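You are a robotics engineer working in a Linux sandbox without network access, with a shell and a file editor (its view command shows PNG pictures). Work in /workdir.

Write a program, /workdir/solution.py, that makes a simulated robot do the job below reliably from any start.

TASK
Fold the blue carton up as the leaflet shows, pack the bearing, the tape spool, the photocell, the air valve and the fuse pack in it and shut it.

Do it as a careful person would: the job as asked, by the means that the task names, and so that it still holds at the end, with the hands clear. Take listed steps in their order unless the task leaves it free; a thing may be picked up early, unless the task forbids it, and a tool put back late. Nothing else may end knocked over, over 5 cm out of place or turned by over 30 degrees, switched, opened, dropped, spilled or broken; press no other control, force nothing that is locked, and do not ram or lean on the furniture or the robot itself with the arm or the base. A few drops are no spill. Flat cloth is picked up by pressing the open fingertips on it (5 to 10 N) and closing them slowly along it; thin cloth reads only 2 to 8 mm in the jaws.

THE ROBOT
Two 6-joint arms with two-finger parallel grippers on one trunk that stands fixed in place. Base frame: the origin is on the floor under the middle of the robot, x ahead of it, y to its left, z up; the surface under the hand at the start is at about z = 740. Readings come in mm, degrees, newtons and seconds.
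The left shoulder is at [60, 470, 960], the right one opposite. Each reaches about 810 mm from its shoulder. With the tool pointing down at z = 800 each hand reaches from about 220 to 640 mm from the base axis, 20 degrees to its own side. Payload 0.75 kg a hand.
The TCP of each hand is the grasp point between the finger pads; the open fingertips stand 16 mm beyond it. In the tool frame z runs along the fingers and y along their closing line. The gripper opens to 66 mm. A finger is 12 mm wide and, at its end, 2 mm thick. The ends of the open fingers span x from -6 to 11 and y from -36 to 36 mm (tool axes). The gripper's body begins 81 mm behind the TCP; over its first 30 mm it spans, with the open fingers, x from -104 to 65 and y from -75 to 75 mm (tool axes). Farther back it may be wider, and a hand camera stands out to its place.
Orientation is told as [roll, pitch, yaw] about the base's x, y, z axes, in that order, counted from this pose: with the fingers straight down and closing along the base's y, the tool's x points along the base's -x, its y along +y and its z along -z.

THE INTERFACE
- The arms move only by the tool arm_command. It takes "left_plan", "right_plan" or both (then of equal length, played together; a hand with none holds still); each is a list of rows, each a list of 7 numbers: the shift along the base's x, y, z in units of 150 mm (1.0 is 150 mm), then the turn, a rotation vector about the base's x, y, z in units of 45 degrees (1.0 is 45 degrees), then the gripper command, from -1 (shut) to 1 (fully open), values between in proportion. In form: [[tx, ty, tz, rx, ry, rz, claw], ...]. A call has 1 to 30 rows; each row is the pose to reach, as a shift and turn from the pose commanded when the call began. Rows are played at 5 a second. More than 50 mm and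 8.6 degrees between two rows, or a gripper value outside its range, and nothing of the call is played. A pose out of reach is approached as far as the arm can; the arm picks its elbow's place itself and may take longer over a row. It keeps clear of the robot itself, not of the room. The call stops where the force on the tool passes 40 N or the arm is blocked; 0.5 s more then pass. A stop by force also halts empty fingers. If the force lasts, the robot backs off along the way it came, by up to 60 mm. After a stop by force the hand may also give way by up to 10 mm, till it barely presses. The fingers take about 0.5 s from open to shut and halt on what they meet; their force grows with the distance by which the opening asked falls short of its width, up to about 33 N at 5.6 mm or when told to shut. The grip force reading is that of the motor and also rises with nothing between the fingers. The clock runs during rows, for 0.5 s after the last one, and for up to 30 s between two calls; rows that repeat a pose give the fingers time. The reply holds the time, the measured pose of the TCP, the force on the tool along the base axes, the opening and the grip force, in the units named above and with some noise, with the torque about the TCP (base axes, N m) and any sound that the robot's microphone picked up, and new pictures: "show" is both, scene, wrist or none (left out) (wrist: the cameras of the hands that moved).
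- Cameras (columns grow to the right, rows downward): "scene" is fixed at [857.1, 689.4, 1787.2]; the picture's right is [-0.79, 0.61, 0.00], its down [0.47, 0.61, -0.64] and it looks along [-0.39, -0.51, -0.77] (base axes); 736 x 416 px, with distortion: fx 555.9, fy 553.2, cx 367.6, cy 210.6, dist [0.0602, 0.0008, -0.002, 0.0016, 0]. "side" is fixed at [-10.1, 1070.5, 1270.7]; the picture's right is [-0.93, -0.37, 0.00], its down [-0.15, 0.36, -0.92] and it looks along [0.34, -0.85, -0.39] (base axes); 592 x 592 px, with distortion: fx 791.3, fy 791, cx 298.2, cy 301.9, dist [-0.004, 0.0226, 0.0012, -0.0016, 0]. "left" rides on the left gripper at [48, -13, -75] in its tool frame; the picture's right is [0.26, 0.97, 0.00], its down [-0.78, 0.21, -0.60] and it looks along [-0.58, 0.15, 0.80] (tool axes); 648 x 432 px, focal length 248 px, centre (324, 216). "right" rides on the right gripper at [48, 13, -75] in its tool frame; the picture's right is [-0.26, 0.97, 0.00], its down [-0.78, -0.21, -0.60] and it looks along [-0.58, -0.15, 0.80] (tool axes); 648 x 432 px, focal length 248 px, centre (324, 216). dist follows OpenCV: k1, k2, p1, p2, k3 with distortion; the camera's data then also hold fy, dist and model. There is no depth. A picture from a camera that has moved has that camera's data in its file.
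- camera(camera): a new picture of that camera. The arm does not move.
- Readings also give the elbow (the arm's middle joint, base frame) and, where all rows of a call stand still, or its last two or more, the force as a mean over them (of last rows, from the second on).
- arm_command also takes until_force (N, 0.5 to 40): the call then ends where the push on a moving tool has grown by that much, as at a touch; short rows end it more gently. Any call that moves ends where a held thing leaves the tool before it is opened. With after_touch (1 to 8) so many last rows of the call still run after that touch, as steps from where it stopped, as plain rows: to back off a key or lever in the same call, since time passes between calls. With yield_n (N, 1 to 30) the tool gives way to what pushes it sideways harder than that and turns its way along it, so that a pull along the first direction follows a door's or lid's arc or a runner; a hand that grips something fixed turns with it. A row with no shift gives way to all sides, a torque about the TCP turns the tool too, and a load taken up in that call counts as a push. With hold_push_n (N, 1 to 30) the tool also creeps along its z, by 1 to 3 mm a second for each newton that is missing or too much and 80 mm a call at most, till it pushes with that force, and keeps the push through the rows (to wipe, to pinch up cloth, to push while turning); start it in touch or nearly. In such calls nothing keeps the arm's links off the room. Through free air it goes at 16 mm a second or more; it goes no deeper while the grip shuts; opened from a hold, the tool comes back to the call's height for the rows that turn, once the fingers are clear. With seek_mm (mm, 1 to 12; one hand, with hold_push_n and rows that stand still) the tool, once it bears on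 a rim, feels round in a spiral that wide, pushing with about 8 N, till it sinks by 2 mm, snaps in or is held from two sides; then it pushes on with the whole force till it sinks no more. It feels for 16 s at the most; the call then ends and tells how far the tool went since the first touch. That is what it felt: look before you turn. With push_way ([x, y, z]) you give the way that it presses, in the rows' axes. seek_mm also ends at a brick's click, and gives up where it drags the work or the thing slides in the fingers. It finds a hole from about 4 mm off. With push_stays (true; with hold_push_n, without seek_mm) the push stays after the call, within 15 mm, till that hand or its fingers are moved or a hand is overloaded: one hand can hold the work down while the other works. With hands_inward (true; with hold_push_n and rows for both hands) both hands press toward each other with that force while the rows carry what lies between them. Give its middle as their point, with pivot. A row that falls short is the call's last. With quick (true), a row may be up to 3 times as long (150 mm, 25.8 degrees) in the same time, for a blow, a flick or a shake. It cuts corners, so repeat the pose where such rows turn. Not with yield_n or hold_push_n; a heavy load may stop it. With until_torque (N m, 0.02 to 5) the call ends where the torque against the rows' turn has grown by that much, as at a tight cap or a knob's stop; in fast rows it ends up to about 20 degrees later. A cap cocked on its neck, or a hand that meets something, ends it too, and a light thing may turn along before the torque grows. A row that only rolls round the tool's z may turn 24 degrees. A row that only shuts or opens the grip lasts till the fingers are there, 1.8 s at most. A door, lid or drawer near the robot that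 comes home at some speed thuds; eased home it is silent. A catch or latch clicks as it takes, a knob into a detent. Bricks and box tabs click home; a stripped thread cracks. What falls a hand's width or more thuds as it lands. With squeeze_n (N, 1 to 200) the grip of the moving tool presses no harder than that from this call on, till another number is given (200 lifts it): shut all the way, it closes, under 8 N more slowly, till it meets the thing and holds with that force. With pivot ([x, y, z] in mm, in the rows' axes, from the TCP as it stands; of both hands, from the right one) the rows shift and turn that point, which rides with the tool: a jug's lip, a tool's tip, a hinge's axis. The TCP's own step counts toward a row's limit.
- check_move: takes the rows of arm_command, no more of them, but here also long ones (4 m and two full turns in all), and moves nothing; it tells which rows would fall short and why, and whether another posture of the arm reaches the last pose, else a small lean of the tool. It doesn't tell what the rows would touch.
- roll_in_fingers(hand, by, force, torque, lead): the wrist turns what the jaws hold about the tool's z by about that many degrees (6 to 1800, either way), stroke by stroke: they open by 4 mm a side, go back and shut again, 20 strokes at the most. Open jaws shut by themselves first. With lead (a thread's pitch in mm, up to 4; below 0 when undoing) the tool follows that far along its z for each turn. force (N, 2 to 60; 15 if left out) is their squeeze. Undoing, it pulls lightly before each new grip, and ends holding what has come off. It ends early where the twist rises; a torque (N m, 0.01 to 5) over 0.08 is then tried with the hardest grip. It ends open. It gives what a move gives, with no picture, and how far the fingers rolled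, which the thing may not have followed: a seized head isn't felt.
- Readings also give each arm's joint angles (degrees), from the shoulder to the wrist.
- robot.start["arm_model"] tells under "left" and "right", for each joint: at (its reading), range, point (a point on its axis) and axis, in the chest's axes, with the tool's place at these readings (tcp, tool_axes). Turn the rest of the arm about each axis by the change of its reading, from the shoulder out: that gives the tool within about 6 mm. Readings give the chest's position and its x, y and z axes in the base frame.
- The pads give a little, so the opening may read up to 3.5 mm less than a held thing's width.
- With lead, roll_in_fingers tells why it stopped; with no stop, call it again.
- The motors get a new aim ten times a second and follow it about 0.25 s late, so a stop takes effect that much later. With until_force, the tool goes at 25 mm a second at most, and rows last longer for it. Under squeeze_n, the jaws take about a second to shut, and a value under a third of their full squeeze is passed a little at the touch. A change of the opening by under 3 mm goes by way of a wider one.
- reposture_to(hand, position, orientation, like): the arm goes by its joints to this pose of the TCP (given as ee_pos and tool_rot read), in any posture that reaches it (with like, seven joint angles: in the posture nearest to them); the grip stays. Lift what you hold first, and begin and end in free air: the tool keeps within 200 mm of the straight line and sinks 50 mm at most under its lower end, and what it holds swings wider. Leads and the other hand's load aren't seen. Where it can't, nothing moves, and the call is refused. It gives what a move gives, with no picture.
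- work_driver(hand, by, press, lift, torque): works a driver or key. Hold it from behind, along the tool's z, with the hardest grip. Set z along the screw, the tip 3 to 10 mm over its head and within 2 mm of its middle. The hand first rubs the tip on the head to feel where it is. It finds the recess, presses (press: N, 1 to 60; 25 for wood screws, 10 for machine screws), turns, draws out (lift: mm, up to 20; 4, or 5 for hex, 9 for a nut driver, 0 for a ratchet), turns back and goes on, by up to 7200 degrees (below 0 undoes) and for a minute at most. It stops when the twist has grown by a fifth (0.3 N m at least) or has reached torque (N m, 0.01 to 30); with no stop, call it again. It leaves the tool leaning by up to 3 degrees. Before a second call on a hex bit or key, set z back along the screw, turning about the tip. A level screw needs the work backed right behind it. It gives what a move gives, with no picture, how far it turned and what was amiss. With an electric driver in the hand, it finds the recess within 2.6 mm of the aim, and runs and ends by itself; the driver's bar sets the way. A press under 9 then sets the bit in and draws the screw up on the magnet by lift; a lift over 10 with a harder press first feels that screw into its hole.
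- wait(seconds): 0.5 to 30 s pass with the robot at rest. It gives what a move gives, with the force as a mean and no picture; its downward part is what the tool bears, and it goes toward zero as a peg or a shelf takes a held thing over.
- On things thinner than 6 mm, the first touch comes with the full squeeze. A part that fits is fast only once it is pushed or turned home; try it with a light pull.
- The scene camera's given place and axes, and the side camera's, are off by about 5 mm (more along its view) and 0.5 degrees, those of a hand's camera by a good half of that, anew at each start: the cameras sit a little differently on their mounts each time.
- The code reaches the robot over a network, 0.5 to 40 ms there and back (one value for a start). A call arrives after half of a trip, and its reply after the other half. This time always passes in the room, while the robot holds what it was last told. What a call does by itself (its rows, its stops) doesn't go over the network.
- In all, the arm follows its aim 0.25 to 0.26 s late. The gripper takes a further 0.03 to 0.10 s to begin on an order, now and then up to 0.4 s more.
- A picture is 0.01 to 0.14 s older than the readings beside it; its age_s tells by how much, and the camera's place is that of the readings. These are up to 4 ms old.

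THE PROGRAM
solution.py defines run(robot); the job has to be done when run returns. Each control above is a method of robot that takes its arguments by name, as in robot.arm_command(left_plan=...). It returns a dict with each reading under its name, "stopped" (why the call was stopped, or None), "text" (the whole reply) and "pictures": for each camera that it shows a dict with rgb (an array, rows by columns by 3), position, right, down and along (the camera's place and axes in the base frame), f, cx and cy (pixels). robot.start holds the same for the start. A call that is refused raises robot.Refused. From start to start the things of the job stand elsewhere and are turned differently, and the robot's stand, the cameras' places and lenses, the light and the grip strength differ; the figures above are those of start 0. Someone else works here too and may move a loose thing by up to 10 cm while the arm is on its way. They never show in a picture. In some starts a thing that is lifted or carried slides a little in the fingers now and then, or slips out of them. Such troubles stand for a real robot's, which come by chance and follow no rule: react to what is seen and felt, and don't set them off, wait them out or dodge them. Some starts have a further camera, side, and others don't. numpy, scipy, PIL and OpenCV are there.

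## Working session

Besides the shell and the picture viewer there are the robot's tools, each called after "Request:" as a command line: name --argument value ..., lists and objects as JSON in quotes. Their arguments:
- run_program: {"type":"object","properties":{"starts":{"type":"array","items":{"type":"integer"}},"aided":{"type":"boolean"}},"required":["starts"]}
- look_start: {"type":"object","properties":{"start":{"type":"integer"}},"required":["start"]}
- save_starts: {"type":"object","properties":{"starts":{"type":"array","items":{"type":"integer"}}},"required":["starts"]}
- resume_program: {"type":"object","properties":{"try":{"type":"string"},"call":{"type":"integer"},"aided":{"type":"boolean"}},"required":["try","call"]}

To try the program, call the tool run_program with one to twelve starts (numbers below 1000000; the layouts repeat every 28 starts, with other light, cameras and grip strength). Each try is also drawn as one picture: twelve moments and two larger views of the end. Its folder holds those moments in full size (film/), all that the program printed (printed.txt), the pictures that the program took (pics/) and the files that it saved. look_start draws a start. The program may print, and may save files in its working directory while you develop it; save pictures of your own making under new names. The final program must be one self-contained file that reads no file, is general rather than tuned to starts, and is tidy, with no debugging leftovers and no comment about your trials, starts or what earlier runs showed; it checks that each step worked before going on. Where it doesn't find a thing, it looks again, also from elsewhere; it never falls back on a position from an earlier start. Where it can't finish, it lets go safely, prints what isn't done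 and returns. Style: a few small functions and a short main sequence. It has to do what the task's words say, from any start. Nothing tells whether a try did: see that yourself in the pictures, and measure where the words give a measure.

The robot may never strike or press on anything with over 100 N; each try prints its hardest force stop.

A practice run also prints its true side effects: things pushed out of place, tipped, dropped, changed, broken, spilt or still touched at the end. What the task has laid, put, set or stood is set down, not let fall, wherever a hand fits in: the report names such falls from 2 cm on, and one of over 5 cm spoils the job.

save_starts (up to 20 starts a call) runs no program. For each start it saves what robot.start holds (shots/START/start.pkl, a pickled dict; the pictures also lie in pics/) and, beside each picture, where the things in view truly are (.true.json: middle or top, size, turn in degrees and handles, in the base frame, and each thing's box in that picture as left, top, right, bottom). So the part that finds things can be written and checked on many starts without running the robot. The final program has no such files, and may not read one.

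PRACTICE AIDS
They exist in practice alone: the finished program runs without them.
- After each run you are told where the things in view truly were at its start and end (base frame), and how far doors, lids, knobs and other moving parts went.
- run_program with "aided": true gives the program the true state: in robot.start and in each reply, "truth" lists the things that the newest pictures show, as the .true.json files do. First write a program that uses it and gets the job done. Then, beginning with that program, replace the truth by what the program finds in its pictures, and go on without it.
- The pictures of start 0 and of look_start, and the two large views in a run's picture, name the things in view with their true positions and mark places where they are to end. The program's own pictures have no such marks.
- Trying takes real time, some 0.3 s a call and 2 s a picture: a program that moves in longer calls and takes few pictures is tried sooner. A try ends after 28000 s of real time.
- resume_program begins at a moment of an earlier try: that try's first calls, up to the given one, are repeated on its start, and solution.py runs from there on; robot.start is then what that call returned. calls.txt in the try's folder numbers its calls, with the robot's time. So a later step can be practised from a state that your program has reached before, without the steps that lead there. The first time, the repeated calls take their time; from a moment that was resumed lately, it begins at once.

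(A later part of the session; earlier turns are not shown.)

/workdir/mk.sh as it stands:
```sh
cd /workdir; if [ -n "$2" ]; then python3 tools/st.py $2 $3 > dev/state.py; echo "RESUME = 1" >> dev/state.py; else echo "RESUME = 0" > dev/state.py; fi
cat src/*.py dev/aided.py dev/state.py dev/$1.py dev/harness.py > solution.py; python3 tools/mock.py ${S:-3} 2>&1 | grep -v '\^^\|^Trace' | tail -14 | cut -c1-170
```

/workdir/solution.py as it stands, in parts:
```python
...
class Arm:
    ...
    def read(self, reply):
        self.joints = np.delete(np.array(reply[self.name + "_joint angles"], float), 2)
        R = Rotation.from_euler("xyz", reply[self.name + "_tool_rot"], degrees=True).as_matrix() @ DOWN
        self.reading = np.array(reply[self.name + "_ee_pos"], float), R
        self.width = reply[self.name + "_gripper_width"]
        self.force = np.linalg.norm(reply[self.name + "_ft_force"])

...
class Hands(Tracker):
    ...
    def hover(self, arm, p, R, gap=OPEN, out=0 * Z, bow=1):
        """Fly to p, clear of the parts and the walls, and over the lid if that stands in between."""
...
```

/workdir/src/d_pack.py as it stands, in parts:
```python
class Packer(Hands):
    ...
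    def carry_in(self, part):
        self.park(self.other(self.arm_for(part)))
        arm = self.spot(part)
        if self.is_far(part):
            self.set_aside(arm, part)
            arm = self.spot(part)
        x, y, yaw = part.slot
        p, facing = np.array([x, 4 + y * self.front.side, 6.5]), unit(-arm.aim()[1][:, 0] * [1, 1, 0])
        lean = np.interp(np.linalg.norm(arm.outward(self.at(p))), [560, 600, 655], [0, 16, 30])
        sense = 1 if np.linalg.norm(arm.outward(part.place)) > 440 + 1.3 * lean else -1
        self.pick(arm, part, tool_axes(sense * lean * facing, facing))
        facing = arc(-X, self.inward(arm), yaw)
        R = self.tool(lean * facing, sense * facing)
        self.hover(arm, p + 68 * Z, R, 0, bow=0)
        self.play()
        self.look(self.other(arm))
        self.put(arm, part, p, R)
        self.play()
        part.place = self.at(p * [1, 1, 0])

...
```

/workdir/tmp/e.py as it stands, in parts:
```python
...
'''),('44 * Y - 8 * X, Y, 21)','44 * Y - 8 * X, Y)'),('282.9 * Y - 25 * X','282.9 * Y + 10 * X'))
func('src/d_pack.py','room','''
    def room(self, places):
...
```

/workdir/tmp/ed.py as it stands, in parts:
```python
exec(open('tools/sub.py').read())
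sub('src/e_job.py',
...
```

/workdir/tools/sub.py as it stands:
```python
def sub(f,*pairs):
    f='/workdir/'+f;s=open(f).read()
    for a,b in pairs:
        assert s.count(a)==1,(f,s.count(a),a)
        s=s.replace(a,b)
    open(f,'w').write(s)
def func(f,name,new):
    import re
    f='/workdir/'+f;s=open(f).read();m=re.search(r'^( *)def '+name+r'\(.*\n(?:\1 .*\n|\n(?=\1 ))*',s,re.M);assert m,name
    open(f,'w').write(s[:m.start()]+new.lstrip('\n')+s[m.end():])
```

```bash
cd /workdir && cat src/e_job.py src/b_things.py
```

```text
def on_lid(wall, lid, along_lid, flap=0, along_flap=0):
    """A point on the outside of the lid or its flap, with the creases at these angles."""
    return (81.6 * Y + 1.5 * Z + 48.1 * arc(Y, Z, wall) + along_lid * arc(Y, Z, wall + lid)
            + along_flap * arc(Y, Z, wall + lid + flap) + 1.5 * arc(Y, Z, wall + lid + flap - 90))


def lid_tip(wall, lid):
    """Where a fingertip lies behind the end of the lid."""
    return on_lid(wall, lid, 154) + Z - 18 * arc(Y, Z, max(wall + lid, 48))


class Job(Packer):
    """The folding. Each step looks first and does what is still missing, so it can be repeated."""

    def slide(self, goal):
        """Cage the flat blank between the hands in opposite notches, and move it. The fingers shut to come free."""
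        self.clear_room()
        pairs = [{self.front: np.array([100.0 * sign, -144, 0]), self.back: np.array([-116.0 * sign, 143, 0])}
                 for sign in (1, -1)]
        notches = min(pairs, key=lambda pair: max(arm.strain(self.at(p)) for arm, p in pair.items()))
        for arm, p in notches.items():
            self.hover(arm, p + 80 * Z, arm.trailing(self.at(p)), bow=0)
        self.look(*self.arms, moved=4)
        starts = {arm: p * [1.15, 1.06, 0] + Z for arm, p in notches.items()}
        for arm, p in starts.items():
            self.move(arm, p + 19 * Z, R=arm.trailing(self.at(p)), gap=10, rows=4)
        for arm, height in self.touch(starts).items():
            notches[arm][2] = height
            arm.to(arm.tip() + Z, push=0 * Z, rows=2)
            self.move(arm, notches[arm], rows=4)
        for pose in np.linspace(self.pose, goal, int(abs(goal - self.pose) @ [1, 1, 3] / 12) + 3)[1:]:
            self.place(pose)
            for arm, p in notches.items():
                way = unit(p - self.local(arm.aim()[0]))
                self.move(arm, p, 2 * way - unit(p) - 3 * Z, R=arm.trailing(self.at(p)), step=12)
        self.play()
        for arm, p in notches.items():
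            arm.to(arm.tip(), gap=0, push=0 * Z, rows=3)
            self.move(arm, p * [1.1, 1.04, 0] + 15 * Z, rows=3)
            self.move(arm, p + 80 * Z)
            arm.to(gap=OPEN, rows=2)
        self.look(*self.arms, moved=8)

    def pull(self, goal):
        """Move the carton by its near side, once that stands."""
        arm, p = self.front, 97 * X - 20 * Y + 25 * Z
        self.park(self.back)
        self.play(free=True)
        self.hover(arm, p, self.tool(15 * Y, Y), 40)
        arm.to(gap=0, rows=3)
        self.play()
        self.place(goal)
        self.move(arm, p, R=self.tool(15 * Y, Y), step=12)
        arm.to(rows=2)
        arm.to(gap=OPEN, rows=3)
        self.rise(arm, 110)
        self.look(arm, moved=8)

    def centre(self, forward=0):
        """Bring the carton to where both hands reach it."""
        for _ in range(4):
            if np.linalg.norm((self.pose - self.work_pose(forward)) / [10, 16, 4.2]) < 1:
                return
            (self.slide if self.carton["near side"] < 60 else self.pull)(self.work_pose(forward))
        raise Failed("the carton does not come along")

    def engage(self, arm, edge, out, bite, misses):
        """Set a fingertip to bite on a cut edge or, with no bite, to get under it. Returns its place and its lag."""
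        self.move(self.other(arm), push=-np.interp(bite, [16, 20, 23], [HOLD, 24, 26]) * Z)
        self.move(arm, edge + 6 * out + 20 * Z, gap=min(OPEN, 11 / abs(arm.aim()[1][2, 1])))
        height = self.touch({arm: edge + 6 * out})[arm]
        if misses and height < -0.5 and out[0] > 0 and self.pose[0] < 413:
            self.nearest = self.pose[0] + 11
            raise Failed("the table's rim keeps the fingertip off the card")
        edge = np.array([*edge[:2], height])
        if not bite:
            self.move(arm, edge + 6 * out + 2.5 * Z, 0 * Z, rows=2)
            return edge + 2.5 * Z, 0 * Z
        self.shove(arm, edge, -3 * Z - bite * out, rows=5)
        self.shove(arm, edge, -1.5 * Z - bite * out, rows=2)
        self.play()
        return edge, self.local(arm.tip()) - edge

    def sweep(self, arm, hinge, out, width, top, bite, misses=0):
        """Turn a panel up to the top angle with one fingertip, and let it back gently. After misses, bite harder."""
        bite = min(bite + 2.5 * misses, 23)
        (edge, slack), gap = self.engage(arm, hinge + width * out + Z, out, bite, misses), arm.gap

        def tip(angle):
            past = np.interp(angle, [50, 90], [0, 1])
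            return (edge + slack * max(0, 1 - angle / 90) - width * out + 1.5 * past * arc(out, Z, angle - 90)
                    + (width - (4 * past if bite else 10)) * arc(out, Z, angle))
        for angle in [*range(0, 24, 3), *np.linspace(24, top, (top - 24) // 7 + 1)]:
            biting = np.interp(angle, [45, 85, 110], [bite, -2, 0])
            self.shove(arm, tip(angle), 220 / width * min(1, angle / 13) * arc(Z, -out, min(angle, 155))
                       - biting * arc(out, Z, angle), gap=np.interp(angle, [50, 100], [gap, min(gap, 30)]))
        self.play()
        if top > 150:
            self.crease(arm, arc(Z, -out, 160), edge[2] + 13)
        self.move(arm, push=-biting / 2 * arc(out, Z, top))
        self.move(self.other(arm), push=-HOLD * Z)
        for angle in (0.8 * top, 0.65 * top, 0.5 * top):
            self.shove(arm, tip(angle), 0 * Z)
        self.move(arm, tip(0.5 * top) + 15 * out)

    def crease(self, arm, way, height):
        """Press a panel that is bent over harder and harder, until it is down at this height."""
        for force in range(12, 33, 4):
            if arm.force < 34 and self.local(arm.tip())[2] > height:
                self.move(arm, push=force * way, rows=2)
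                self.play()

    def fold(self, hinge, out, width, R, top, wanted, bite):
        """Pry the panel watched up and bend it over, until it springs back no farther than to the angle wanted."""
        for tries in range(8):
            self.hover(self.back, hinge + (width - 50) * out + 90 * Z, R, out=out)
            view = self.view(self.back)
            self.move(self.back, hinge + (width + 6) * out + 72 * Z)
            self.look(self.back, moved=3, earlier=[view])
            names = list(self.watched[0])
            angle = sum(self.carton[name] for name in names)
            if angle >= wanted:
                return
            if angle > 8:
                self.sweep(self.back, hinge, out, width, top, 0.8 * bite * (angle < 40))
            else:
                self.sweep(self.back, hinge, out, width, 45, bite, tries)
            self.carton[names[0]] = wanted if angle > 8 else 12
        raise Failed(f"the {names[0]} does not stay up")

    def side_tool(self, arm, out):
        return self.tool(-8 * out + (22 if out[0] > 0 else 40) * self.inward(arm), self.inward(arm))

    def hold_base(self, arm, p):
        """Press the base down at p, unless this hand does so already."""
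        self.centre()
        if not arm.push.any() or np.linalg.norm(self.local(arm.tip()) - p) > 30:
            self.park(self.other(arm))
            self.play(free=True)
            self.hold(arm, p, 42 * Y + 8 * X if arm is self.front else -40 * Y, self.inward(arm))

    def fold_sides(self):
        for where, out in SIDES:
            self.hold_base(self.front, 52 * Y - 45 * out)
            self.watched = [{where + " side": range(0, 109, 6)}, {where + " front ear": range(-60, 13, 6)},
                            {where + " back ear": range(-60, 13, 6)}]
            self.fold(96.5 * out + 54 * Y, out, 48.2, self.side_tool(self.back, out), top=152, wanted=76, bite=20)

    def fold_ear(self, arm, where, out):
        end, name = -self.inward(arm), f"{where} {'front' if arm is self.front else 'back'} ear"
        self.watched = [{where + " side": range(54, 103, 8), name: range(-60, 115, 6)}]

        def tip(angle):
            return 97 * out + 78.3 * end + 46 * arc(end, -out, angle) + 3 * arc(out, end, angle) + 11 * Z
        for _ in range(4):
            self.hover(arm, tip(0) - 30 * out + 65 * Z, self.side_tool(arm, out), out=out)
            self.look(arm)
            if self.carton[name] > 70:
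                return
            start = max(self.carton[name] - 35, -70)
            self.move(arm, tip(start) + 60 * Z)
            self.move(arm, tip(start))
            for angle in np.linspace(start, 163, int((163 - start) / 10)):
                self.move(arm, tip(angle), 1.5 * arc(-out, -end, angle), gap=np.interp(angle, [90, 130], [OPEN, 20]))
            self.play()
            for angle in np.linspace(163, 75, 6):
                self.move(arm, tip(angle), 0 * Z)
            self.carton[name] = 85
        raise Failed(f"the {name} does not stay in")

    def right_sides(self):
        """Push the sides upright, or their ears would stand in the way of the front wall's top."""
        arm, self.watched = self.front, [{where + " side": range(60, 97, 4)} for where, _ in SIDES]
        for force, least in ((2.5, 85), (4, 80), (5, 70)):
            for where, out in SIDES[::-1]:
                self.hover(arm, 135 * out - 30 * Y + 34 * Z, self.side_tool(arm, out), out=out)
                self.shove(arm, 97 * out - 30 * Y + 36 * Z, -force * out, step=10)
                self.play()
                self.shove(arm, 120 * out - 30 * Y + 40 * Z, 0 * Z)
                self.carton[where + " side"] = 90
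            self.look_from_front()
            if min(self.carton["near side"], self.carton["far side"]) > least:
                return
        raise Failed("the sides do not stay upright")

    def fold_ears(self, end):
        arm = getattr(self, end)
        for where, out in SIDES[::-1]:
            self.hold_base(self.other(arm), 40 * Y if arm is self.front else 10 * Y - 10 * X)
            self.fold_ear(arm, where, out)

    def wall_tool(self, lean):
        return self.tool(lean * Y - 4 * X, -X)

    def stroke(self, finger, *path):
        """Lead the inner or outer fingertip across the front wall by rows of y, z, lean, gap and push in y and z."""
        y, z, lean, gap = path[0]
        self.hover(self.front, np.array([-45, y, z]), self.wall_tool(lean), gap, finger)
        for y, z, lean, gap, *push in path[1:]:
            self.shove(self.front, [-45, y, z], np.r_[0, push], R=self.wall_tool(lean), gap=gap, step=12, rows=2)

    def raise_wall(self):
        self.stroke(-Y, (-198, 6, 40, 66), (-179, 7, 40, 66, 2, 0), (-172, 27, 40, 66, 2, 1), (-160, 51, 40, 66, 2, 1),
                    (-140, 70, 40, 66, 2, 1), (-112, 82, 35, 40, 3, 1), (-76, 82, 30, 40, 3, 0),
                    (-125, 78, 30, 66, 0, 0), (-195, 85, 30, 66, 0, 0))
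        self.carton["front wall"] = 48

    def roll_wall(self):
        """The inner finger tips the wall over the ears while the outer one keeps it upright. It presses close to the
        upper crease, or the inner crease would take all the bending, and then strokes the wall down."""
        self.stroke(Y, (-170, 62, 36, 0), (-124, 78, 44, 40, 1, 0), (-88, 80, 48, 66, 3, 0), (-66, 77, 48, 66, 6, -2),
                    (-48, 69, 46, 55, 5, -4), (-60, 61, 44, 33, 4, -5), (-65, 50, 42, 25, 4, -15), (-65, 50, 42, 25, 4, -15),
                    (-50, 54, 32, 40, 2, -4), (-44, 40, 20, 45, 0, -7), (-50, 26, 8, 37, -2, -6), (-57, 17, 0, 32, -3, -3),
                    (-58, 8, -10, 36, -3, 0))

    def pinch_wall(self):
        """Pinch the foot of the doubled wall, and rock the tabs into their slots. Tells whether the wall is held."""
        arm = self.front
        self.use(arm, arm.aim()[1])
        for lean in (-10, 0, -10, 0):
            self.move(arm, [-45, -78, 8], -2 * Y, R=self.wall_tool(lean), gap=0, rows=4)
        self.play()
        return 5 < arm.width < 16

    def press_wall(self):
        """One hand presses the tabs home from above, while the other eases its pinch."""
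        front, back, p, lean = self.front, self.back, np.array([68, -71, 48]), -32 * X - 14 * Y
        self.hover(back, p + 45 * Z, self.tool(lean, -Y), 0)
        self.fit(self.view(back), 4)
        self.hold(back, p, lean, -Y)
        for force in (22, 26, 30):
            self.move(back, push=-force * Z, rows=3)
            front.to(gap=0, push=0 * Z, rows=3)
            front.to(gap=10, rows=12)
            self.play()
            if self.clicks:
                break
        self.move(back, push=0 * Z)
        self.move(back, [85, -60, 80])
        self.move(back, [85, 60, 90], step=40)
        self.play()

    def note_wall_rolled(self):
        self.watched = []
        self.carton["front wall"] = self.carton["wall top"] = self.carton["inner wall"] = 90

    def fold_front(self):
        for tries in range(8):
            if self.clicks:
                self.note_wall_rolled()
                return self.look_from_front()
            self.hold_base(self.back, 40 * Y)
            self.watched = [{"front wall": [*range(0, 61, 3), 90], "wall top": [*range(0, 31, 5), 45, 85, 100, 175]}]
            self.carton["inner wall"] = 0
            self.hover(self.front, -200 * Y + 80 * Z, self.wall_tool(22), out=-Y)
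            self.look(self.front, moved=3)
            if 2 * self.carton["front wall"] + self.carton["wall top"] < 6:
                self.sweep(self.front, -131 * Y, -Y, 51.7, 55, 17, tries)
                self.carton["wall top"] = 12
                continue
            self.right_sides()
            self.raise_wall()
            self.roll_wall()
            if self.pinch_wall():
                self.note_wall_rolled()
                self.press_wall()
            self.front.to(gap=OPEN, push=0 * Z, rows=3)
        raise Failed("the tabs do not click home")

    def hold_lid(self):
        self.hold(self.front, 205 * Y, 44 * Y - 8 * X, Y)

    def hold_tray(self):
        self.park(self.back)
        self.play(free=True)
        self.hold(self.front, -10 * Y, 30 * Y + 6 * X, -X)
        self.watched = [{"lid": range(0, 25, 3), "back wall": range(0, 49, 4)}, {"flap": range(0, 91, 6)}]

    def fold_wings(self):
        self.centre(forward=65)
        self.park(self.back)
        self.hold_lid()
        for where, out in SIDES:
            self.watched = [{where + " wing": range(0, 121, 6)}]
            self.fold(92 * out + 254 * Y, out, 39.4, self.tool(-8 * out - 33 * Y, -Y), top=175, wanted=78, bite=18)

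    def fold_flap(self):
        """The flap is too stiff to be pried up: tip the whole lid, and press it down again with a finger under the flap."""
        for _ in range(3):
            self.hold_tray()
            self.fold(129.7 * Y, Y, 192.7, self.tool(-45 * Y, -X), top=45, wanted=8, bite=8)
            if self.carton["flap"] > 45:
                return
            self.move(self.back, 335 * Y + 8 * Z, gap=0)
            self.move(self.back, 305 * Y + 3 * Z)
            self.move(self.back, push=-4 * Y - 5 * Z, rows=2)
            self.play()
            self.hold_lid()
            self.move(self.back, push=0 * Z)
            self.sweep(self.back, 282.9 * Y, Y, 39.5, top=130, bite=0)
            self.carton["flap"] = 65
        raise Failed("the flap does not stay up")

    def slope(self):
        return self.carton["back wall"] + self.carton["lid"]

    def raise_back(self):
        """Get under the tipped lid, and stand the back wall up by it."""
        arm = self.back
        if not self.front.push.any():
            self.hold_tray()
        del self.watched[1:]
        for _ in range(4):
            self.park(arm)
            self.look(arm)
            slope = self.slope()
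            if slope > 28:
                self.watched = []
                return
            self.hover(arm, 330 * Y + 75 * Z, self.tool(-45 * Y, -X), out=Y, bow=0)
            self.move(arm, lid_tip(0, slope) + 30 * Y, gap=0)
            for wall in np.linspace(0, 90, 14):
                push = 1.5 * arc(Z, -Y, wall + 25) - np.interp(wall, [10, 40], [5, 0]) * arc(Y, Z, wall + 15)
                self.shove(arm, lid_tip(wall, min(30, slope + wall)), push, rows=1 if wall else 3, step=30)
            self.play()
            for wall in np.linspace(90, 20, 8):
                self.shove(arm, lid_tip(wall, 5 + wall / 4), 0 * Z, step=30)
            self.move(arm, 330 * Y + 75 * Z)
            self.carton["back wall"], self.carton["lid"] = 30, 13
        raise Failed("the back wall does not come up")

    def swing_lid(self):
        """Lift the lid over the tray. The hand ends astride the crease, one finger behind the wall and one on the lid."""
        arm = self.back
        self.hover(arm, 325 * Y + 90 * Z, self.tool(-42 * Y, -X), 0, -Y)
        self.move(arm, 20 * X + lid_tip(20, 10))
        for wall, lid in np.linspace((35, 14), (75, 45), 8):
            self.move(arm, 20 * X + lid_tip(wall, lid), arc(Z, -Y, wall + lid), step=30)
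        for wall, lid, r in np.linspace((80, 52, 130), (87, 64, 55), 6):
            self.move(arm, 20 * X + on_lid(wall, lid, r), 150 / r * arc(Z, -Y, wall + lid), step=30)
        self.play()
        self.move(arm, 20 * X + on_lid(88, 66, 42), R=self.tool(-17 * Y, -X))
        self.move(arm, gap=OPEN, rows=5)
        self.move(arm, R=self.tool(-34 * Y, -X), rows=2)
        self.move(arm, 20 * X + on_lid(88, 66, 53))
        self.play()

    def tuck_flap(self):
        """One hand bends the flap in, while the other lowers the lid until the flap is caught behind the front wall."""
        front, back = self.front, self.back
        self.move(front, push=0 * Z)
        self.move(front, -110 * Y + 85 * Z - 60 * X)
        self.carton["back wall"], self.carton["lid"] = 88, 72
        self.hover(front, on_lid(88, 70, LID, 60, 20) - 25 * Y, self.tool(45 * Y, -X), 0)
        self.move(back, 20 * X + on_lid(88, 72, 55), R=self.tool(-30 * Y, -X), rows=2)
        self.play()
        for flap in range(60, 111, 10):
            self.move(front, on_lid(88, 72, LID, flap, 20), (flap - 60) / 6 * arc(Y, Z, 250 + flap))
        self.play()
        for lid in range(74, 83, 2):
            self.move(front, on_lid(88, lid, LID, 182 - lid, 20))
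            self.move(back, 20 * X + on_lid(88, lid, 55), (72 - lid) * Z, R=self.tool((lid - 102) * Y, -X))
        self.play()
        self.move(front, -95 * Y + 70 * Z, 0 * Z, rows=3)
        self.play()

    def press_lid(self):
        front, back = self.front, self.back
        self.move(back, 20 * X + on_lid(90, 91, 55), -10 * Z, R=self.tool(-15 * Y, -X), rows=4)
        self.play()
        if self.local(back.tip())[2] > 58:
            raise Failed("the flap has not gone in")
        self.move(front, -95 * Y + 95 * Z)
        self.move(front, -55 * Y + 95 * Z)
        self.move(front, -55 * Y + 50 * Z, -8 * Z)
        self.play()
        self.rise(back, 120)
        self.play()
        self.carton["lid"], self.carton["flap"] = 93, 87

    def shut_lid(self):
        self.watched = [{"back wall": range(0, 91, 5), "lid": range(0, 96, 5)}]
        self.park(self.back)
        self.look_from_front()
        self.hold(self.front, -80 * Y + 48 * Z - 60 * X, 52 * Y - 5 * X, Y, 9)
        if self.slope() < 28:
            self.raise_back()
        self.swing_lid()
        self.tuck_flap()
        self.press_lid()
        self.park(self.back)
        self.park(self.front)
        self.look(self.front, moved=6)
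        if self.slope() < 176:
            raise Failed("the lid has sprung open")

    def steps(self):
        return ([("clear room for the blank", self.clear_room), ("bring the blank within reach", self.centre),
                 ("fold the sides up", self.fold_sides)]
                + [(f"fold the {end} ears in", functools.partial(self.fold_ears, end)) for end in ("back", "front")]
                + [("fold the front wall over them", self.fold_front),
                   ("fold the lid's wings", self.fold_wings), ("fold the lid's flap", self.fold_flap),
                   ("fold the back wall up", self.raise_back)]
                + [(f"pack the {part.name}", functools.partial(self.pack, part)) for part in self.parts]
                + [("shut the lid", self.shut_lid)])


def hues(shades):
    """Colours on a scale on which hue counts for more than brightness, and glare not at all."""
    light = np.log(shades)
    grey = light.mean(2, keepdims=True)
    return cv2.GaussianBlur((3 * (light - grey) + 0.4 * np.minimum(grey, 0)).astype(np.float32), (0, 0), 0.6)


def likeness(image, stencil):
    """At each place, the mean of how well the pattern and how well the colours match."""
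    misfit = cv2.matchTemplate(image, stencil, cv2.TM_SQDIFF) / (stencil ** 2).sum()
    return (cv2.matchTemplate(image, stencil, cv2.TM_CCOEFF_NORMED) + 1 - misfit) / 2


class Part:
    """A part to pack. Its top is told by patches: x, radius or half sizes, and colour in percent of the table's."""

    def __init__(self, name, size, slot, *patches):
        self.name, self.slot, self.patches = name, np.array(slot, float), patches
        self.length, self.width, self.height = size
        self.round, self.place, self.yaw, self.packed = self.length == self.width, None, 0, False

    def where(self):
        if self.place is None:
            raise Failed(f"the {self.name} is not to be seen")
        return self.place

    def stencil(self, yaw, step, n):
        x, y = np.moveaxis(grid(*[range(-n * step - step // 2, n * step + step // 2 + 1)] * 2) @ turn(Z * yaw)[:2, :2], 2, 0)
        colours = np.full((*x.shape, 3), 85.0)
        for middle, half, colour in self.patches:
            if np.isscalar(half):
                colours[np.hypot(x - middle, y) < half] = colour
            else:
                colours[(abs(x - middle) < half[0]) & (abs(y) < half[1])] = colour
        return hues(cv2.resize(colours / 100, (2 * n + 1,) * 2, interpolation=cv2.INTER_AREA))

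    def scores(self, view, middle, half, step, yaws):
        """A grid of places about the middle, and how like the part the view is at each place and yaw."""
        n = int((self.length / 2 + 9) / step)
        x, y = (m + step * np.arange(-h // step - n, h // step + n) for m, h in zip(middle, half))
        places = grid(x, y, middle[2:])[:, :, 0]
        pixels = view.project(places + self.height * Z).astype(np.float32)
        top = hues(cv2.remap(view.shades, pixels, None, cv2.INTER_LINEAR, borderValue=(0.85, 0.85, 0.85)))
        scores = np.dstack([likeness(top, self.stencil(yaw, step, n)) for yaw in (yaws[:1] if self.round else yaws)])
        scores *= 0.6 + 0.4 * unit(view.position - places[n:-n, n:-n])[..., 2:]
        return places[n:-n, n:-n], scores

    def find(self, views, others, middle, half=(140, 140)):
        """Note the place and yaw, away from the other parts, at which the best few views agree on the part."""
        places, scores = zip(*(self.scores(view, middle, half, 3, range(0, 360, 20)) for view in views))
        near = np.array([maximum_filter(score.max(2), 7) + score.max(2) / 100 for score in scores])
        support = np.sort(near, 0)[-3:].mean(0)
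        for other in others:
            if other is not self and other.place is not None:
                support[np.linalg.norm(places[0] - other.place, axis=2) < 40] = 0
        i, j = np.unravel_index(support.argmax(), support.shape)
        best = near[:, i, j].argmax()
        yaw = 20 * maximum_filter(scores[best], (7, 7, 1))[i, j].argmax()
        places, scores = self.scores(views[best], places[0][i, j], (15, 15), 1, range(yaw - 16, yaw + 17, 2))
        i, j, k = np.unravel_index(scores.argmax(), scores.shape)
        self.score = scores.max()  # dev
        self.place, self.yaw = places[i, j] if scores.max() > 0.45 else None, yaw - 16 + 2 * k
        return self.place is not None


def parts():
    steel, black, port = (72, 76, 88), (33, 35, 42), (54, 49, 40)
    return [Part("bearing", (47, 47, 18), (5, -27, 0),
                 (0, 23.5, steel), (0, 18.5, (38, 42, 51)), (0, 13, steel), (0, 9, (28, 28, 28))),
            Part("tape spool", (54, 54, 18), (-54, -23, 14), (0, 27, (100, 36, 38)), (0, 12, (48, 40, 42))),
            Part("photocell", (72, 32, 19), (57, -27, 90),
                 (30, (6, 4), steel), (0, (24, 16), (118, 105, 32)), (0, (17, 7), (60, 61, 50))),
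            Part("air valve", (78, 26, 21), (-39, 38, 0),
                 (-14, (25, 13), (92, 97, 113)), (25, (14, 13), black), (-26, 6, port), (-4, 6, port)),
            Part("fuse pack", (60, 40, 19), (40, 36, 0), (0, (31, 20), (38, 70, 51)))]
```

```bash
cd /workdir && python3 - <<'E'
exec(open('tools/sub.py').read())
sub('src/b_things.py',("(54, 49, 40)","(60, 58, 55)"))
sub('src/d_pack.py',("self.hover(arm, p + 68 * Z, R, 0, bow=0)","self.hover(arm, p + 48 * Z, R, 0, bow=0)"))
E
sh mk.sh all; cat src/*.py | grep -v '# dev' > solution.py; python3 -m py_compile solution.py && grep -n '#' solution.py; wc -l solution.py; cp solution.py final_v1.py
```

```text
ok 224 calls 588 s
  fold_wings.fold.sweep.engage.touch right limit (16, [41, 23, 136, 111, 21, -159])
  fold_wings.fold.sweep.engage right limit (16, [41, 23, 136, 110, 21, -158])
  fold_wings.fold.sweep right limit (18, [40, 23, 135, 109, 21, -157])
  pack.carry_in.put.lower right limit (19, [59, 63, 43, -22, 62, -111])
  pack.carry_in right limit (17, [59, 64, 43, -23, 62, -111])
1360 solution.py
```

Request:
run_program --starts '[281,286,291,300,303,307]'

```text
start 281: the program ran to its end; ended at 714 s after 240 calls; force stops 0; side effects: none; picture: runs/111_start281/film.png
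truly, at the start (base frame, mm): blue carton middle [382.0, -70.0, 741.0], turned -166.0 degrees; bearing middle [324.0, 228.0, 749.0], turned 43.0 degrees; blue carton inside top [383.0, -72.0, 743.0], turned -166.0 degrees; tape spool middle [611.0, 108.0, 749.0], turned 43.0 degrees; photocell middle [422.0, 236.0, 749.0], turned 140.0 degrees; air valve middle [491.0, -444.0, 750.0], turned -60.0 degrees; fuse pack middle [595.0, -356.0, 749.0], turned -17.0 degrees; blue carton right back ear middle [291.0, -202.0, 741.0], turned to 0.0 degrees (shut 90.0, open 0.0); blue carton right side middle [265.0, -100.0, 741.0], turned to 0.0 degrees (shut 90.0, open 0.0); blue carton back wall middle [408.0, -173.0, 741.0], turned to -0.0 degrees (shut 90.0, open 0.0); blue carton inner wall middle [343.0, 85.0, 741.0], turned to 0.0 degrees (shut 90.0, open 0.0); blue carton right lid wing middle [326.0, -300.0, 741.0], turned to 0.0 degrees (shut 90.0, open 0.0); blue carton wall top middle [350.0, 59.0, 741.0], turned to -0.0 degrees (shut 90.0, open 0.0); blue carton right front ear middle [239.0, 4.0, 741.0], turned to -0.0 degrees (shut 90.0, open 0.0); blue carton front wall middle [356.0, 32.0, 741.0], turned to -0.0 degrees (shut 90.0, open 0.0); blue carton lid middle [433.0, -270.0, 741.0], turned to 0.0 degrees (shut 90.0, open 0.0)
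truly, at the end (base frame, mm): blue carton middle [405.0, 83.0, 741.0], turned -179.0 degrees; bearing middle [404.0, 105.0, 752.0], turned -124.0 degrees; blue carton inside top [405.0, 82.0, 743.0], turned -179.0 degrees; tape spool middle [462.0, 102.0, 752.0], turned 15.0 degrees; photocell middle [351.0, 102.0, 752.0], turned -89.0 degrees; air valve middle [440.0, 42.0, 753.0], turned 180.0 degrees; fuse pack middle [369.0, 46.0, 752.0], turned 0.0 degrees; blue carton wall top middle [404.0, 162.0, 789.0], turned to 93.2 degrees (shut 90.0, open 0.0); blue carton front wall middle [404.0, 165.0, 766.0], turned to 89.4 degrees (shut 90.0, open 0.0); blue carton inner wall middle [404.0, 158.0, 766.0], turned to 85.9 degrees (shut 90.0, open 0.0); blue carton lid flap middle [404.0, 153.0, 763.0], turned to 85.0 degrees (shut 90.0, open 0.0); blue carton right front ear middle [337.0, 161.0, 766.0], turned to 89.6 degrees (shut 90.0, open 0.0); blue carton left front ear middle [472.0, 162.0, 766.0], turned to 89.6 degrees (shut 90.0, open 0.0); blue carton lid middle [405.0, 76.0, 786.0], turned to 94.7 degrees (shut 90.0, open 0.0); blue carton right side middle [309.0, 82.0, 766.0], turned to 89.6 degrees (shut 90.0, open 0.0); blue carton right lid wing middle [313.0, 77.0, 768.0], turned to 89.2 degrees (shut 90.0, open 0.0)
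truly, parts that move: blue carton right back ear turns from 90 (shut) to 0 (open) degrees: 0 at the start, -76.4 to 172 on the way, 90.2 at the end; blue carton right side turns from 90 (shut) to 0 (open) degrees: 0 at the start, 0 to 161 on the way, 89.6 at the end; blue carton back wall turns from 90 (shut) to 0 (open) degrees: -0 at the start, -2.4 to 90.6 on the way, 87.8 at the end; blue carton inner wall turns from 90 (shut) to 0 (open) degrees: 0 at the start, 0 to 100.9 on the way, 85.9 at the end; blue carton right lid wing turns from 90 (shut) to 0 (open) degrees: 0 at the start, 0 to 172 on the way, 89.2 at the end; blue carton wall top turns from 90 (shut) to 0 (open) degrees: -0 at the start, -0 to 94.1 on the way, 93.2 at the end; blue carton right front ear turns from 90 (shut) to 0 (open) degrees: -0 at the start, -78.7 to 169.3 on the way, 89.6 at the end; blue carton front wall turns from 90 (shut) to 0 (open) degrees: -0 at the start, -0.1 to 90.5 on the way, 89.4 at the end
The carton is packed and shut.

start 286: the program ran to its end; ended at 700 s after 233 calls; force stops 0; side effects: none; picture: runs/111_start286/film.png
truly, at the start (base frame, mm): blue carton middle [440.0, 74.0, 741.0], turned -177.0 degrees; bearing middle [445.0, 426.0, 749.0], turned -77.0 degrees; blue carton inside top [440.0, 73.0, 743.0], turned -177.0 degrees; tape spool middle [325.0, 308.0, 749.0], turned -141.0 degrees; photocell middle [311.0, 440.0, 749.0], turned -172.0 degrees; air valve middle [408.0, -499.0, 750.0], turned -57.0 degrees; fuse pack middle [464.0, -383.0, 749.0], turned -149.0 degrees; blue carton right front ear middle [314.0, 176.0, 741.0], turned to -0.0 degrees (shut 90.0, open 0.0); blue carton right back ear middle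 [324.0, -36.0, 741.0], turned to 0.0 degrees (shut 90.0, open 0.0); blue carton right lid wing middle [339.0, -140.0, 741.0], turned to 0.0 degrees (shut 90.0, open 0.0); blue carton right side middle [319.0, 69.0, 741.0], turned to 0.0 degrees (shut 90.0, open 0.0); blue carton front wall middle [435.0, 180.0, 741.0], turned to -0.0 degrees (shut 90.0, open 0.0); blue carton wall top middle [433.0, 207.0, 741.0], turned to -0.0 degrees (shut 90.0, open 0.0); blue carton inner wall middle [432.0, 234.0, 741.0], turned to 0.0 degrees (shut 90.0, open 0.0); blue carton lid middle [449.0, -132.0, 741.0], turned to 0.0 degrees (shut 90.0, open 0.0); blue carton back wall middle [444.0, -31.0, 741.0], turned to -0.0 degrees (shut 90.0, open 0.0)
truly, at the end (base frame, mm): blue carton middle [406.0, 80.0, 741.0], turned -179.0 degrees; bearing middle [407.0, 103.0, 752.0], turned 106.0 degrees; blue carton inside top [406.0, 79.0, 743.0], turned -179.0 degrees; photocell middle [350.0, 112.0, 752.0], turned -91.0 degrees; air valve middle [446.0, 42.0, 753.0], turned -180.0 degrees; fuse pack middle [367.0, 44.0, 752.0], turned 1.0 degrees; blue carton wall top middle [405.0, 159.0, 789.0], turned to 94.1 degrees (shut 90.0, open 0.0); blue carton front wall middle [405.0, 162.0, 766.0], turned to 89.4 degrees (shut 90.0, open 0.0); blue carton inner wall middle [405.0, 155.0, 765.0], turned to 85.0 degrees (shut 90.0, open 0.0); blue carton lid flap middle [405.0, 151.0, 763.0], turned to 84.7 degrees (shut 90.0, open 0.0); blue carton left front ear middle [472.0, 160.0, 766.0], turned to 89.6 degrees (shut 90.0, open 0.0); blue carton lid middle [406.0, 73.0, 786.0], turned to 94.9 degrees (shut 90.0, open 0.0); blue carton right side middle [309.0, 79.0, 766.0],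 turned to 89.7 degrees (shut 90.0, open 0.0); blue carton right lid wing middle [314.0, 75.0, 768.0], turned to 89.2 degrees (shut 90.0, open 0.0); blue carton left side middle [503.0, 82.0, 766.0], turned to 89.9 degrees (shut 90.0, open 0.0); blue carton left lid wing middle [498.0, 77.0, 768.0], turned to 89.7 degrees (shut 90.0, open 0.0)
truly, parts that move: blue carton right front ear turns from 90 (shut) to 0 (open) degrees: -0 at the start, -78.4 to 169.3 on the way, 89.6 at the end; blue carton right back ear turns from 90 (shut) to 0 (open) degrees: 0 at the start, -78.3 to 172 on the way, 90.1 at the end; blue carton right lid wing turns from 90 (shut) to 0 (open) degrees: 0 at the start, 0 to 172 on the way, 89.2 at the end; blue carton right side turns from 90 (shut) to 0 (open) degrees: 0 at the start, 0 to 161 on the way, 89.7 at the end; blue carton front wall turns from 90 (shut) to 0 (open) degrees: -0 at the start, -0.1 to 90.4 on the way, 89.4 at the end; blue carton wall top turns from 90 (shut) to 0 (open) degrees: -0 at the start, -0 to 94.9 on the way, 94.1 at the end; blue carton inner wall turns from 90 (shut) to 0 (open) degrees: 0 at the start, 0 to 109.9 on the way, 85 at the end; blue carton lid turns from 90 (shut) to 0 (open) degrees: 0 at the start, -0.4 to 95 on the way, 94.9 at the end
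The carton is packed and shut.

start 291: the program ran to its end; ended at 722 s after 241 calls; force stops 0; side effects: none; picture: runs/111_start291/film.png
truly, at the start (base frame, mm): blue carton middle [322.0, 102.0, 741.0], turned 159.0 degrees; bearing middle [376.0, 365.0, 749.0], turned 50.0 degrees; blue carton inside top [321.0, 100.0, 743.0], turned 159.0 degrees; tape spool middle [430.0, 465.0, 749.0], turned -145.0 degrees; photocell middle [544.0, 362.0, 749.0], turned 88.0 degrees; air valve middle [319.0, -344.0, 750.0], turned -45.0 degrees; fuse pack middle [411.0, -239.0, 749.0], turned 127.0 degrees; blue carton back wall middle [284.0, 3.0, 741.0], turned to -0.0 degrees (shut 90.0, open 0.0); blue carton lid middle [249.0, -91.0, 741.0], turned to -0.0 degrees (shut 90.0, open 0.0); blue carton inner wall middle [379.0, 251.0, 741.0], turned to -0.0 degrees (shut 90.0, open 0.0); blue carton wall top middle [369.0, 226.0, 741.0], turned to -0.0 degrees (shut 90.0, open 0.0); blue carton front wall middle [359.0, 200.0, 741.0], turned to -0.0 degrees (shut 90.0, open 0.0); blue carton right front ear middle [247.0, 245.0, 741.0], turned to -0.0 degrees (shut 90.0, open 0.0); blue carton left back ear middle [397.0, -40.0, 741.0], turned to 0.0 degrees (shut 90.0, open 0.0); blue carton left lid wing middle [351.0, -133.0, 741.0], turned to 0.0 degrees (shut 90.0, open 0.0); blue carton right back ear middle [172.0, 46.0, 741.0], turned to 0.0 degrees (shut 90.0, open 0.0)
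truly, at the end (base frame, mm): blue carton middle [391.0, 89.0, 741.0], turned -177.0 degrees; bearing middle [393.0, 111.0, 752.0], turned -107.0 degrees; blue carton inside top [391.0, 88.0, 743.0], turned -177.0 degrees; tape spool middle [444.0, 111.0, 752.0], turned 26.0 degrees; photocell middle [334.0, 120.0, 752.0], turned 94.0 degrees; air valve middle [431.0, 53.0, 753.0], turned -177.0 degrees; fuse pack middle [352.0, 53.0, 752.0], turned 3.0 degrees; blue carton wall top middle [386.0, 168.0, 789.0], turned to 91.8 degrees (shut 90.0, open 0.0); blue carton front wall middle [386.0, 171.0, 766.0], turned to 89.4 degrees (shut 90.0, open 0.0); blue carton inner wall middle [387.0, 164.0, 766.0], turned to 87.4 degrees (shut 90.0, open 0.0); blue carton lid flap middle [387.0, 159.0, 765.0], turned to 85.5 degrees (shut 90.0, open 0.0); blue carton right front ear middle [319.0, 164.0, 766.0], turned to 89.6 degrees (shut 90.0, open 0.0); blue carton left front ear middle [454.0, 172.0, 766.0], turned to 89.6 degrees (shut 90.0, open 0.0); blue carton lid middle [391.0, 82.0, 787.0], turned to 94.2 degrees (shut 90.0, open 0.0); blue carton right side middle [295.0, 84.0, 766.0], turned to 89.6 degrees (shut 90.0, open 0.0); blue carton right lid wing middle [299.0, 79.0, 769.0], turned to 88.2 degrees (shut 90.0, open 0.0)
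truly, parts that move: blue carton back wall turns from 90 (shut) to 0 (open) degrees: -0 at the start, -2.3 to 90.6 on the way, 88.9 at the end; blue carton lid turns from 90 (shut) to 0 (open) degrees: -0 at the start, -0.4 to 94.2 on the way, 94.2 at the end; blue carton inner wall turns from 90 (shut) to 0 (open) degrees: -0 at the start, -0.1 to 126.8 on the way, 87.4 at the end; blue carton wall top turns from 90 (shut) to 0 (open) degrees: -0 at the start, -0.1 to 94.4 on the way, 91.8 at the end; blue carton front wall turns from 90 (shut) to 0 (open) degrees: -0 at the start, -0.1 to 90.7 on the way, 89.4 at the end; blue carton right front ear turns from 90 (shut) to 0 (open) degrees: -0 at the start, -78.1 to 169.3 on the way, 89.6 at the end; blue carton left back ear turns from 90 (shut) to 0 (open) degrees: 0 at the start, -51.8 to 172 on the way, 89.6 at the end; blue carton left lid wing turns from 90 (shut) to 0 (open) degrees: 0 at the start, 0 to 172 on the way, 90.3 at the end
The carton is packed and shut.

start 300: the program ran to its end; ended at 701 s after 239 calls; force stops 0; side effects: none; picture: runs/111_start300/film.png
truly, at the start (base frame, mm): blue carton middle [381.0, -75.0, 741.0], turned 8.0 degrees; bearing middle [306.0, 414.0, 749.0], turned -148.0 degrees; blue carton inside top [381.0, -74.0, 743.0], turned 8.0 degrees; tape spool middle [399.0, 374.0, 749.0], turned -29.0 degrees; photocell middle [542.0, 328.0, 749.0], turned -20.0 degrees; air valve middle [288.0, -320.0, 750.0], turned 106.0 degrees; fuse pack middle [400.0, -410.0, 749.0], turned -151.0 degrees; blue carton left side middle [262.0, -92.0, 741.0], turned to 0.0 degrees (shut 90.0, open 0.0); blue carton lid flap middle [338.0, 224.0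, 741.0], turned to 0.0 degrees (shut 90.0, open 0.0); blue carton left back ear middle [247.0, 12.0, 741.0], turned to 0.0 degrees (shut 90.0, open 0.0); blue carton lid middle [352.0, 129.0, 741.0], turned to 0.0 degrees (shut 90.0, open 0.0); blue carton left front ear middle [277.0, -199.0, 741.0], turned to -0.0 degrees (shut 90.0, open 0.0); blue carton back wall middle [366.0, 29.0, 741.0], turned to -0.0 degrees (shut 90.0, open 0.0); blue carton right lid wing middle [461.0, 148.0, 741.0], turned to 0.0 degrees (shut 90.0, open 0.0); blue carton front wall middle [396.0, -180.0, 741.0], turned to -0.0 degrees (shut 90.0, open 0.0); blue carton left lid wing middle [242.0, 116.0, 741.0], turned to 0.0 degrees (shut 90.0, open 0.0)
truly, at the end (base frame, mm): blue carton middle [404.0, -82.0, 741.0], turned 0.0 degrees; bearing middle [408.0, -50.0, 752.0], turned 44.0 degrees; blue carton inside top [404.0, -81.0, 743.0], turned 0.0 degrees; tape spool middle [459.0, -55.0, 752.0], turned 141.0 degrees; photocell middle [351.0, -44.0, 752.0], turned 90.0 degrees; air valve middle [442.0, -116.0, 753.0], turned -179.0 degrees; fuse pack middle [365.0, -110.0, 752.0], turned 0.0 degrees; blue carton wall top middle [404.0, -161.0, 789.0], turned to 93.2 degrees (shut 90.0, open 0.0); blue carton front wall middle [404.0, -164.0, 766.0], turned to 89.4 degrees (shut 90.0, open 0.0); blue carton inner wall middle [404.0, -157.0, 766.0], turned to 85.9 degrees (shut 90.0, open 0.0); blue carton lid flap middle [404.0, -152.0, 763.0], turned to 84.8 degrees (shut 90.0, open 0.0); blue carton left front ear middle [337.0, -161.0, 766.0], turned to 89.6 degrees (shut 90.0, open 0.0); blue carton right front ear middle [472.0, -160.0, 766.0], turned to 89.6 degrees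 (shut 90.0, open 0.0); blue carton lid middle [404.0, -75.0, 786.0], turned to 94.9 degrees (shut 90.0, open 0.0); blue carton left side middle [307.0, -83.0, 766.0], turned to 89.7 degrees (shut 90.0, open 0.0); blue carton left lid wing middle [311.0, -78.0, 768.0], turned to 88.6 degrees (shut 90.0, open 0.0)
truly, parts that move: blue carton left side turns from 90 (shut) to 0 (open) degrees: 0 at the start, 0 to 161 on the way, 89.7 at the end; blue carton lid flap turns from 90 (shut) to 0 (open) degrees: 0 at the start, 0 to 125.6 on the way, 84.8 at the end; blue carton left back ear turns from 90 (shut) to 0 (open) degrees: 0 at the start, -77.4 to 172 on the way, 89.7 at the end; blue carton lid turns from 90 (shut) to 0 (open) degrees: 0 at the start, -0.4 to 94.9 on the way, 94.9 at the end; blue carton left front ear turns from 90 (shut) to 0 (open) degrees: -0 at the start, -78.7 to 170.4 on the way, 89.6 at the end; blue carton back wall turns from 90 (shut) to 0 (open) degrees: -0 at the start, -2.3 to 90.6 on the way, 87.7 at the end; blue carton right lid wing turns from 90 (shut) to 0 (open) degrees: 0 at the start, 0 to 172 on the way, 90.1 at the end; blue carton front wall turns from 90 (shut) to 0 (open) degrees: -0 at the start, -0.1 to 90.4 on the way, 89.4 at the end
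The carton is packed and shut.

start 303: the program ran to its end; ended at 909 s after 296 calls; force stops 0; side effects: none; picture: runs/111_start303/film.png
truly, at the start (base frame, mm): blue carton middle [477.0, -56.0, 741.0], turned -175.0 degrees; bearing middle [450.0, 419.0, 749.0], turned 63.0 degrees; blue carton inside top [478.0, -57.0, 743.0], turned -175.0 degrees; tape spool middle [703.0, 199.0, 749.0], turned -156.0 degrees; photocell middle [653.0, 113.0, 749.0], turned 179.0 degrees; air valve middle [540.0, -524.0, 750.0], turned 96.0 degrees; fuse pack middle [385.0, -483.0, 749.0], turned 37.0 degrees; blue carton right lid wing middle [386.0, -274.0, 741.0], turned to 0.0 degrees (shut 90.0, open 0.0); blue carton right back ear middle [367.0, -171.0, 741.0], turned to 0.0 degrees (shut 90.0, open 0.0); blue carton lid middle [496.0, -261.0, 741.0], turned to 0.0 degrees (shut 90.0, open 0.0); blue carton back wall middle [487.0, -161.0, 741.0], turned to -0.0 degrees (shut 90.0, open 0.0); blue carton lid flap middle [505.0, -357.0, 741.0], turned to 0.0 degrees (shut 90.0, open 0.0); blue carton right side middle [357.0, -67.0, 741.0], turned to 0.0 degrees (shut 90.0, open 0.0); blue carton left lid wing middle [606.0, -254.0, 741.0], turned to 0.0 degrees (shut 90.0, open 0.0); blue carton left back ear middle [607.0, -149.0, 741.0], turned to 0.0 degrees (shut 90.0, open 0.0); blue carton left side middle [598.0, -45.0, 741.0], turned to 0.0 degrees (shut 90.0, open 0.0)
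truly, at the end (base frame, mm): blue carton middle [411.0, 81.0, 741.0], turned -178.0 degrees; bearing middle [414.0, 105.0, 752.0], turned -109.0 degrees; blue carton inside top [411.0, 79.0, 743.0], turned -178.0 degrees; tape spool middle [465.0, 99.0, 752.0], turned 158.0 degrees; photocell middle [356.0, 112.0, 752.0], turned -86.0 degrees; air valve middle [453.0, 43.0, 753.0], turned -179.0 degrees; fuse pack middle [371.0, 44.0, 752.0], turned -179.0 degrees; blue carton wall top middle [408.0, 160.0, 789.0], turned to 93.1 degrees (shut 90.0, open 0.0); blue carton front wall middle [408.0, 163.0, 766.0], turned to 89.4 degrees (shut 90.0, open 0.0); blue carton inner wall middle [408.0, 156.0, 766.0], turned to 86.0 degrees (shut 90.0, open 0.0); blue carton lid flap middle [408.0, 151.0, 763.0], turned to 84.7 degrees (shut 90.0, open 0.0); blue carton right front ear middle [341.0, 157.0, 766.0], turned to 89.6 degrees (shut 90.0, open 0.0); blue carton left front ear middle [476.0, 162.0, 766.0], turned to 89.6 degrees (shut 90.0, open 0.0); blue carton lid middle [411.0, 74.0, 786.0], turned to 94.9 degrees (shut 90.0, open 0.0); blue carton right side middle [314.0, 78.0, 766.0], turned to 89.7 degrees (shut 90.0, open 0.0); blue carton right lid wing middle [319.0, 73.0, 768.0], turned to 89.4 degrees (shut 90.0, open 0.0)
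truly, parts that move: blue carton right lid wing turns from 90 (shut) to 0 (open) degrees: 0 at the start, 0 to 172 on the way, 89.4 at the end; blue carton right back ear turns from 90 (shut) to 0 (open) degrees: 0 at the start, -72.8 to 172 on the way, 90.4 at the end; blue carton lid turns from 90 (shut) to 0 (open) degrees: 0 at the start, -0.5 to 95 on the way, 94.9 at the end; blue carton back wall turns from 90 (shut) to 0 (open) degrees: -0 at the start, -2.4 to 90.6 on the way, 87.5 at the end; blue carton lid flap turns from 90 (shut) to 0 (open) degrees: 0 at the start, 0 to 132.7 on the way, 84.7 at the end; blue carton right side turns from 90 (shut) to 0 (open) degrees: 0 at the start, -0.1 to 160.8 on the way, 89.7 at the end; blue carton left lid wing turns from 90 (shut) to 0 (open) degrees: 0 at the start, 0 to 172 on the way, 90.1 at the end; blue carton left back ear turns from 90 (shut) to 0 (open) degrees: 0 at the start, -55.5 to 172 on the way, 90.1 at the end
Could not bring the blank within reach: the carton is not as it was expected
Could not fold the lid's wings: the table's rim keeps the fingertip off the card
Could not pack the fuse pack: the fuse pack is not in the fingers
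The carton is packed and shut.

start 307: the program ran to its end; ended at 696 s after 236 calls; force stops 0; side effects: none; picture: runs/111_start307/film.png
truly, at the start (base frame, mm): blue carton middle [415.0, 121.0, 741.0], turned -172.0 degrees; bearing middle [291.0, 333.0, 749.0], turned 12.0 degrees; blue carton inside top [415.0, 119.0, 743.0], turned -172.0 degrees; tape spool middle [348.0, 459.0, 749.0], turned -111.0 degrees; photocell middle [483.0, 406.0, 749.0], turned 145.0 degrees; air valve middle [315.0, -281.0, 750.0], turned -108.0 degrees; fuse pack middle [475.0, -258.0, 749.0], turned -84.0 degrees; blue carton inner wall middle [391.0, 279.0, 741.0], turned to 0.0 degrees (shut 90.0, open 0.0); blue carton wall top middle [395.0, 252.0, 741.0], turned to -0.0 degrees (shut 90.0, open 0.0); blue carton front wall middle [399.0, 225.0, 741.0], turned to -0.0 degrees (shut 90.0, open 0.0); blue carton right front ear middle [280.0, 209.0, 741.0], turned to -0.0 degrees (shut 90.0, open 0.0); blue carton right back ear middle [311.0, -1.0, 741.0], turned to 0.0 degrees (shut 90.0, open 0.0); blue carton left front ear middle [518.0, 244.0, 741.0], turned to -0.0 degrees (shut 90.0, open 0.0); blue carton right lid wing middle [336.0, -103.0, 741.0], turned to 0.0 degrees (shut 90.0, open 0.0); blue carton right side middle [295.0, 103.0, 741.0], turned to 0.0 degrees (shut 90.0, open 0.0); blue carton back wall middle [430.0, 16.0, 741.0], turned to -0.0 degrees (shut 90.0, open 0.0)
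truly, at the end (base frame, mm): blue carton middle [398.0, 80.0, 741.0], turned -176.0 degrees; bearing middle [402.0, 103.0, 752.0], turned -132.0 degrees; blue carton inside top [399.0, 79.0, 743.0], turned -176.0 degrees; tape spool middle [455.0, 101.0, 752.0], turned 61.0 degrees; photocell middle [343.0, 96.0, 752.0], turned -87.0 degrees; air valve middle [441.0, 41.0, 753.0], turned 4.0 degrees; fuse pack middle [361.0, 42.0, 752.0], turned 3.0 degrees; blue carton wall top middle [393.0, 159.0, 789.0], turned to 94.0 degrees (shut 90.0, open 0.0); blue carton front wall middle [393.0, 162.0, 766.0], turned to 89.4 degrees (shut 90.0, open 0.0); blue carton inner wall middle [394.0, 155.0, 765.0], turned to 85.1 degrees (shut 90.0, open 0.0); blue carton lid flap middle [394.0, 150.0, 763.0], turned to 84.8 degrees (shut 90.0, open 0.0); blue carton right front ear middle [326.0, 154.0, 766.0], turned to 89.6 degrees (shut 90.0, open 0.0); blue carton left front ear middle [461.0, 163.0, 766.0], turned to 89.6 degrees (shut 90.0, open 0.0); blue carton lid middle [399.0, 73.0, 786.0], turned to 94.9 degrees (shut 90.0, open 0.0); blue carton right side middle [302.0, 74.0, 766.0], turned to 89.7 degrees (shut 90.0, open 0.0); blue carton right lid wing middle [307.0, 70.0, 768.0], turned to 89.0 degrees (shut 90.0, open 0.0)
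truly, parts that move: blue carton inner wall turns from 90 (shut) to 0 (open) degrees: 0 at the start, 0 to 110.5 on the way, 85.1 at the end; blue carton wall top turns from 90 (shut) to 0 (open) degrees: -0 at the start, -0 to 94.8 on the way, 94 at the end; blue carton front wall turns from 90 (shut) to 0 (open) degrees: -0 at the start, -0.1 to 90.5 on the way, 89.4 at the end; blue carton right front ear turns from 90 (shut) to 0 (open) degrees: -0 at the start, -78.4 to 169.5 on the way, 89.6 at the end; blue carton right back ear turns from 90 (shut) to 0 (open) degrees: 0 at the start, -77.2 to 172 on the way, 90.1 at the end; blue carton left front ear turns from 90 (shut) to 0 (open) degrees: -0 at the start, -63.9 to 165.8 on the way, 89.6 at the end; blue carton right lid wing turns from 90 (shut) to 0 (open) degrees: 0 at the start, 0 to 172 on the way, 89 at the end; blue carton right side turns from 90 (shut) to 0 (open) degrees: 0 at the start, 0 to 161 on the way, 89.7 at the end
The carton is packed and shut.
```

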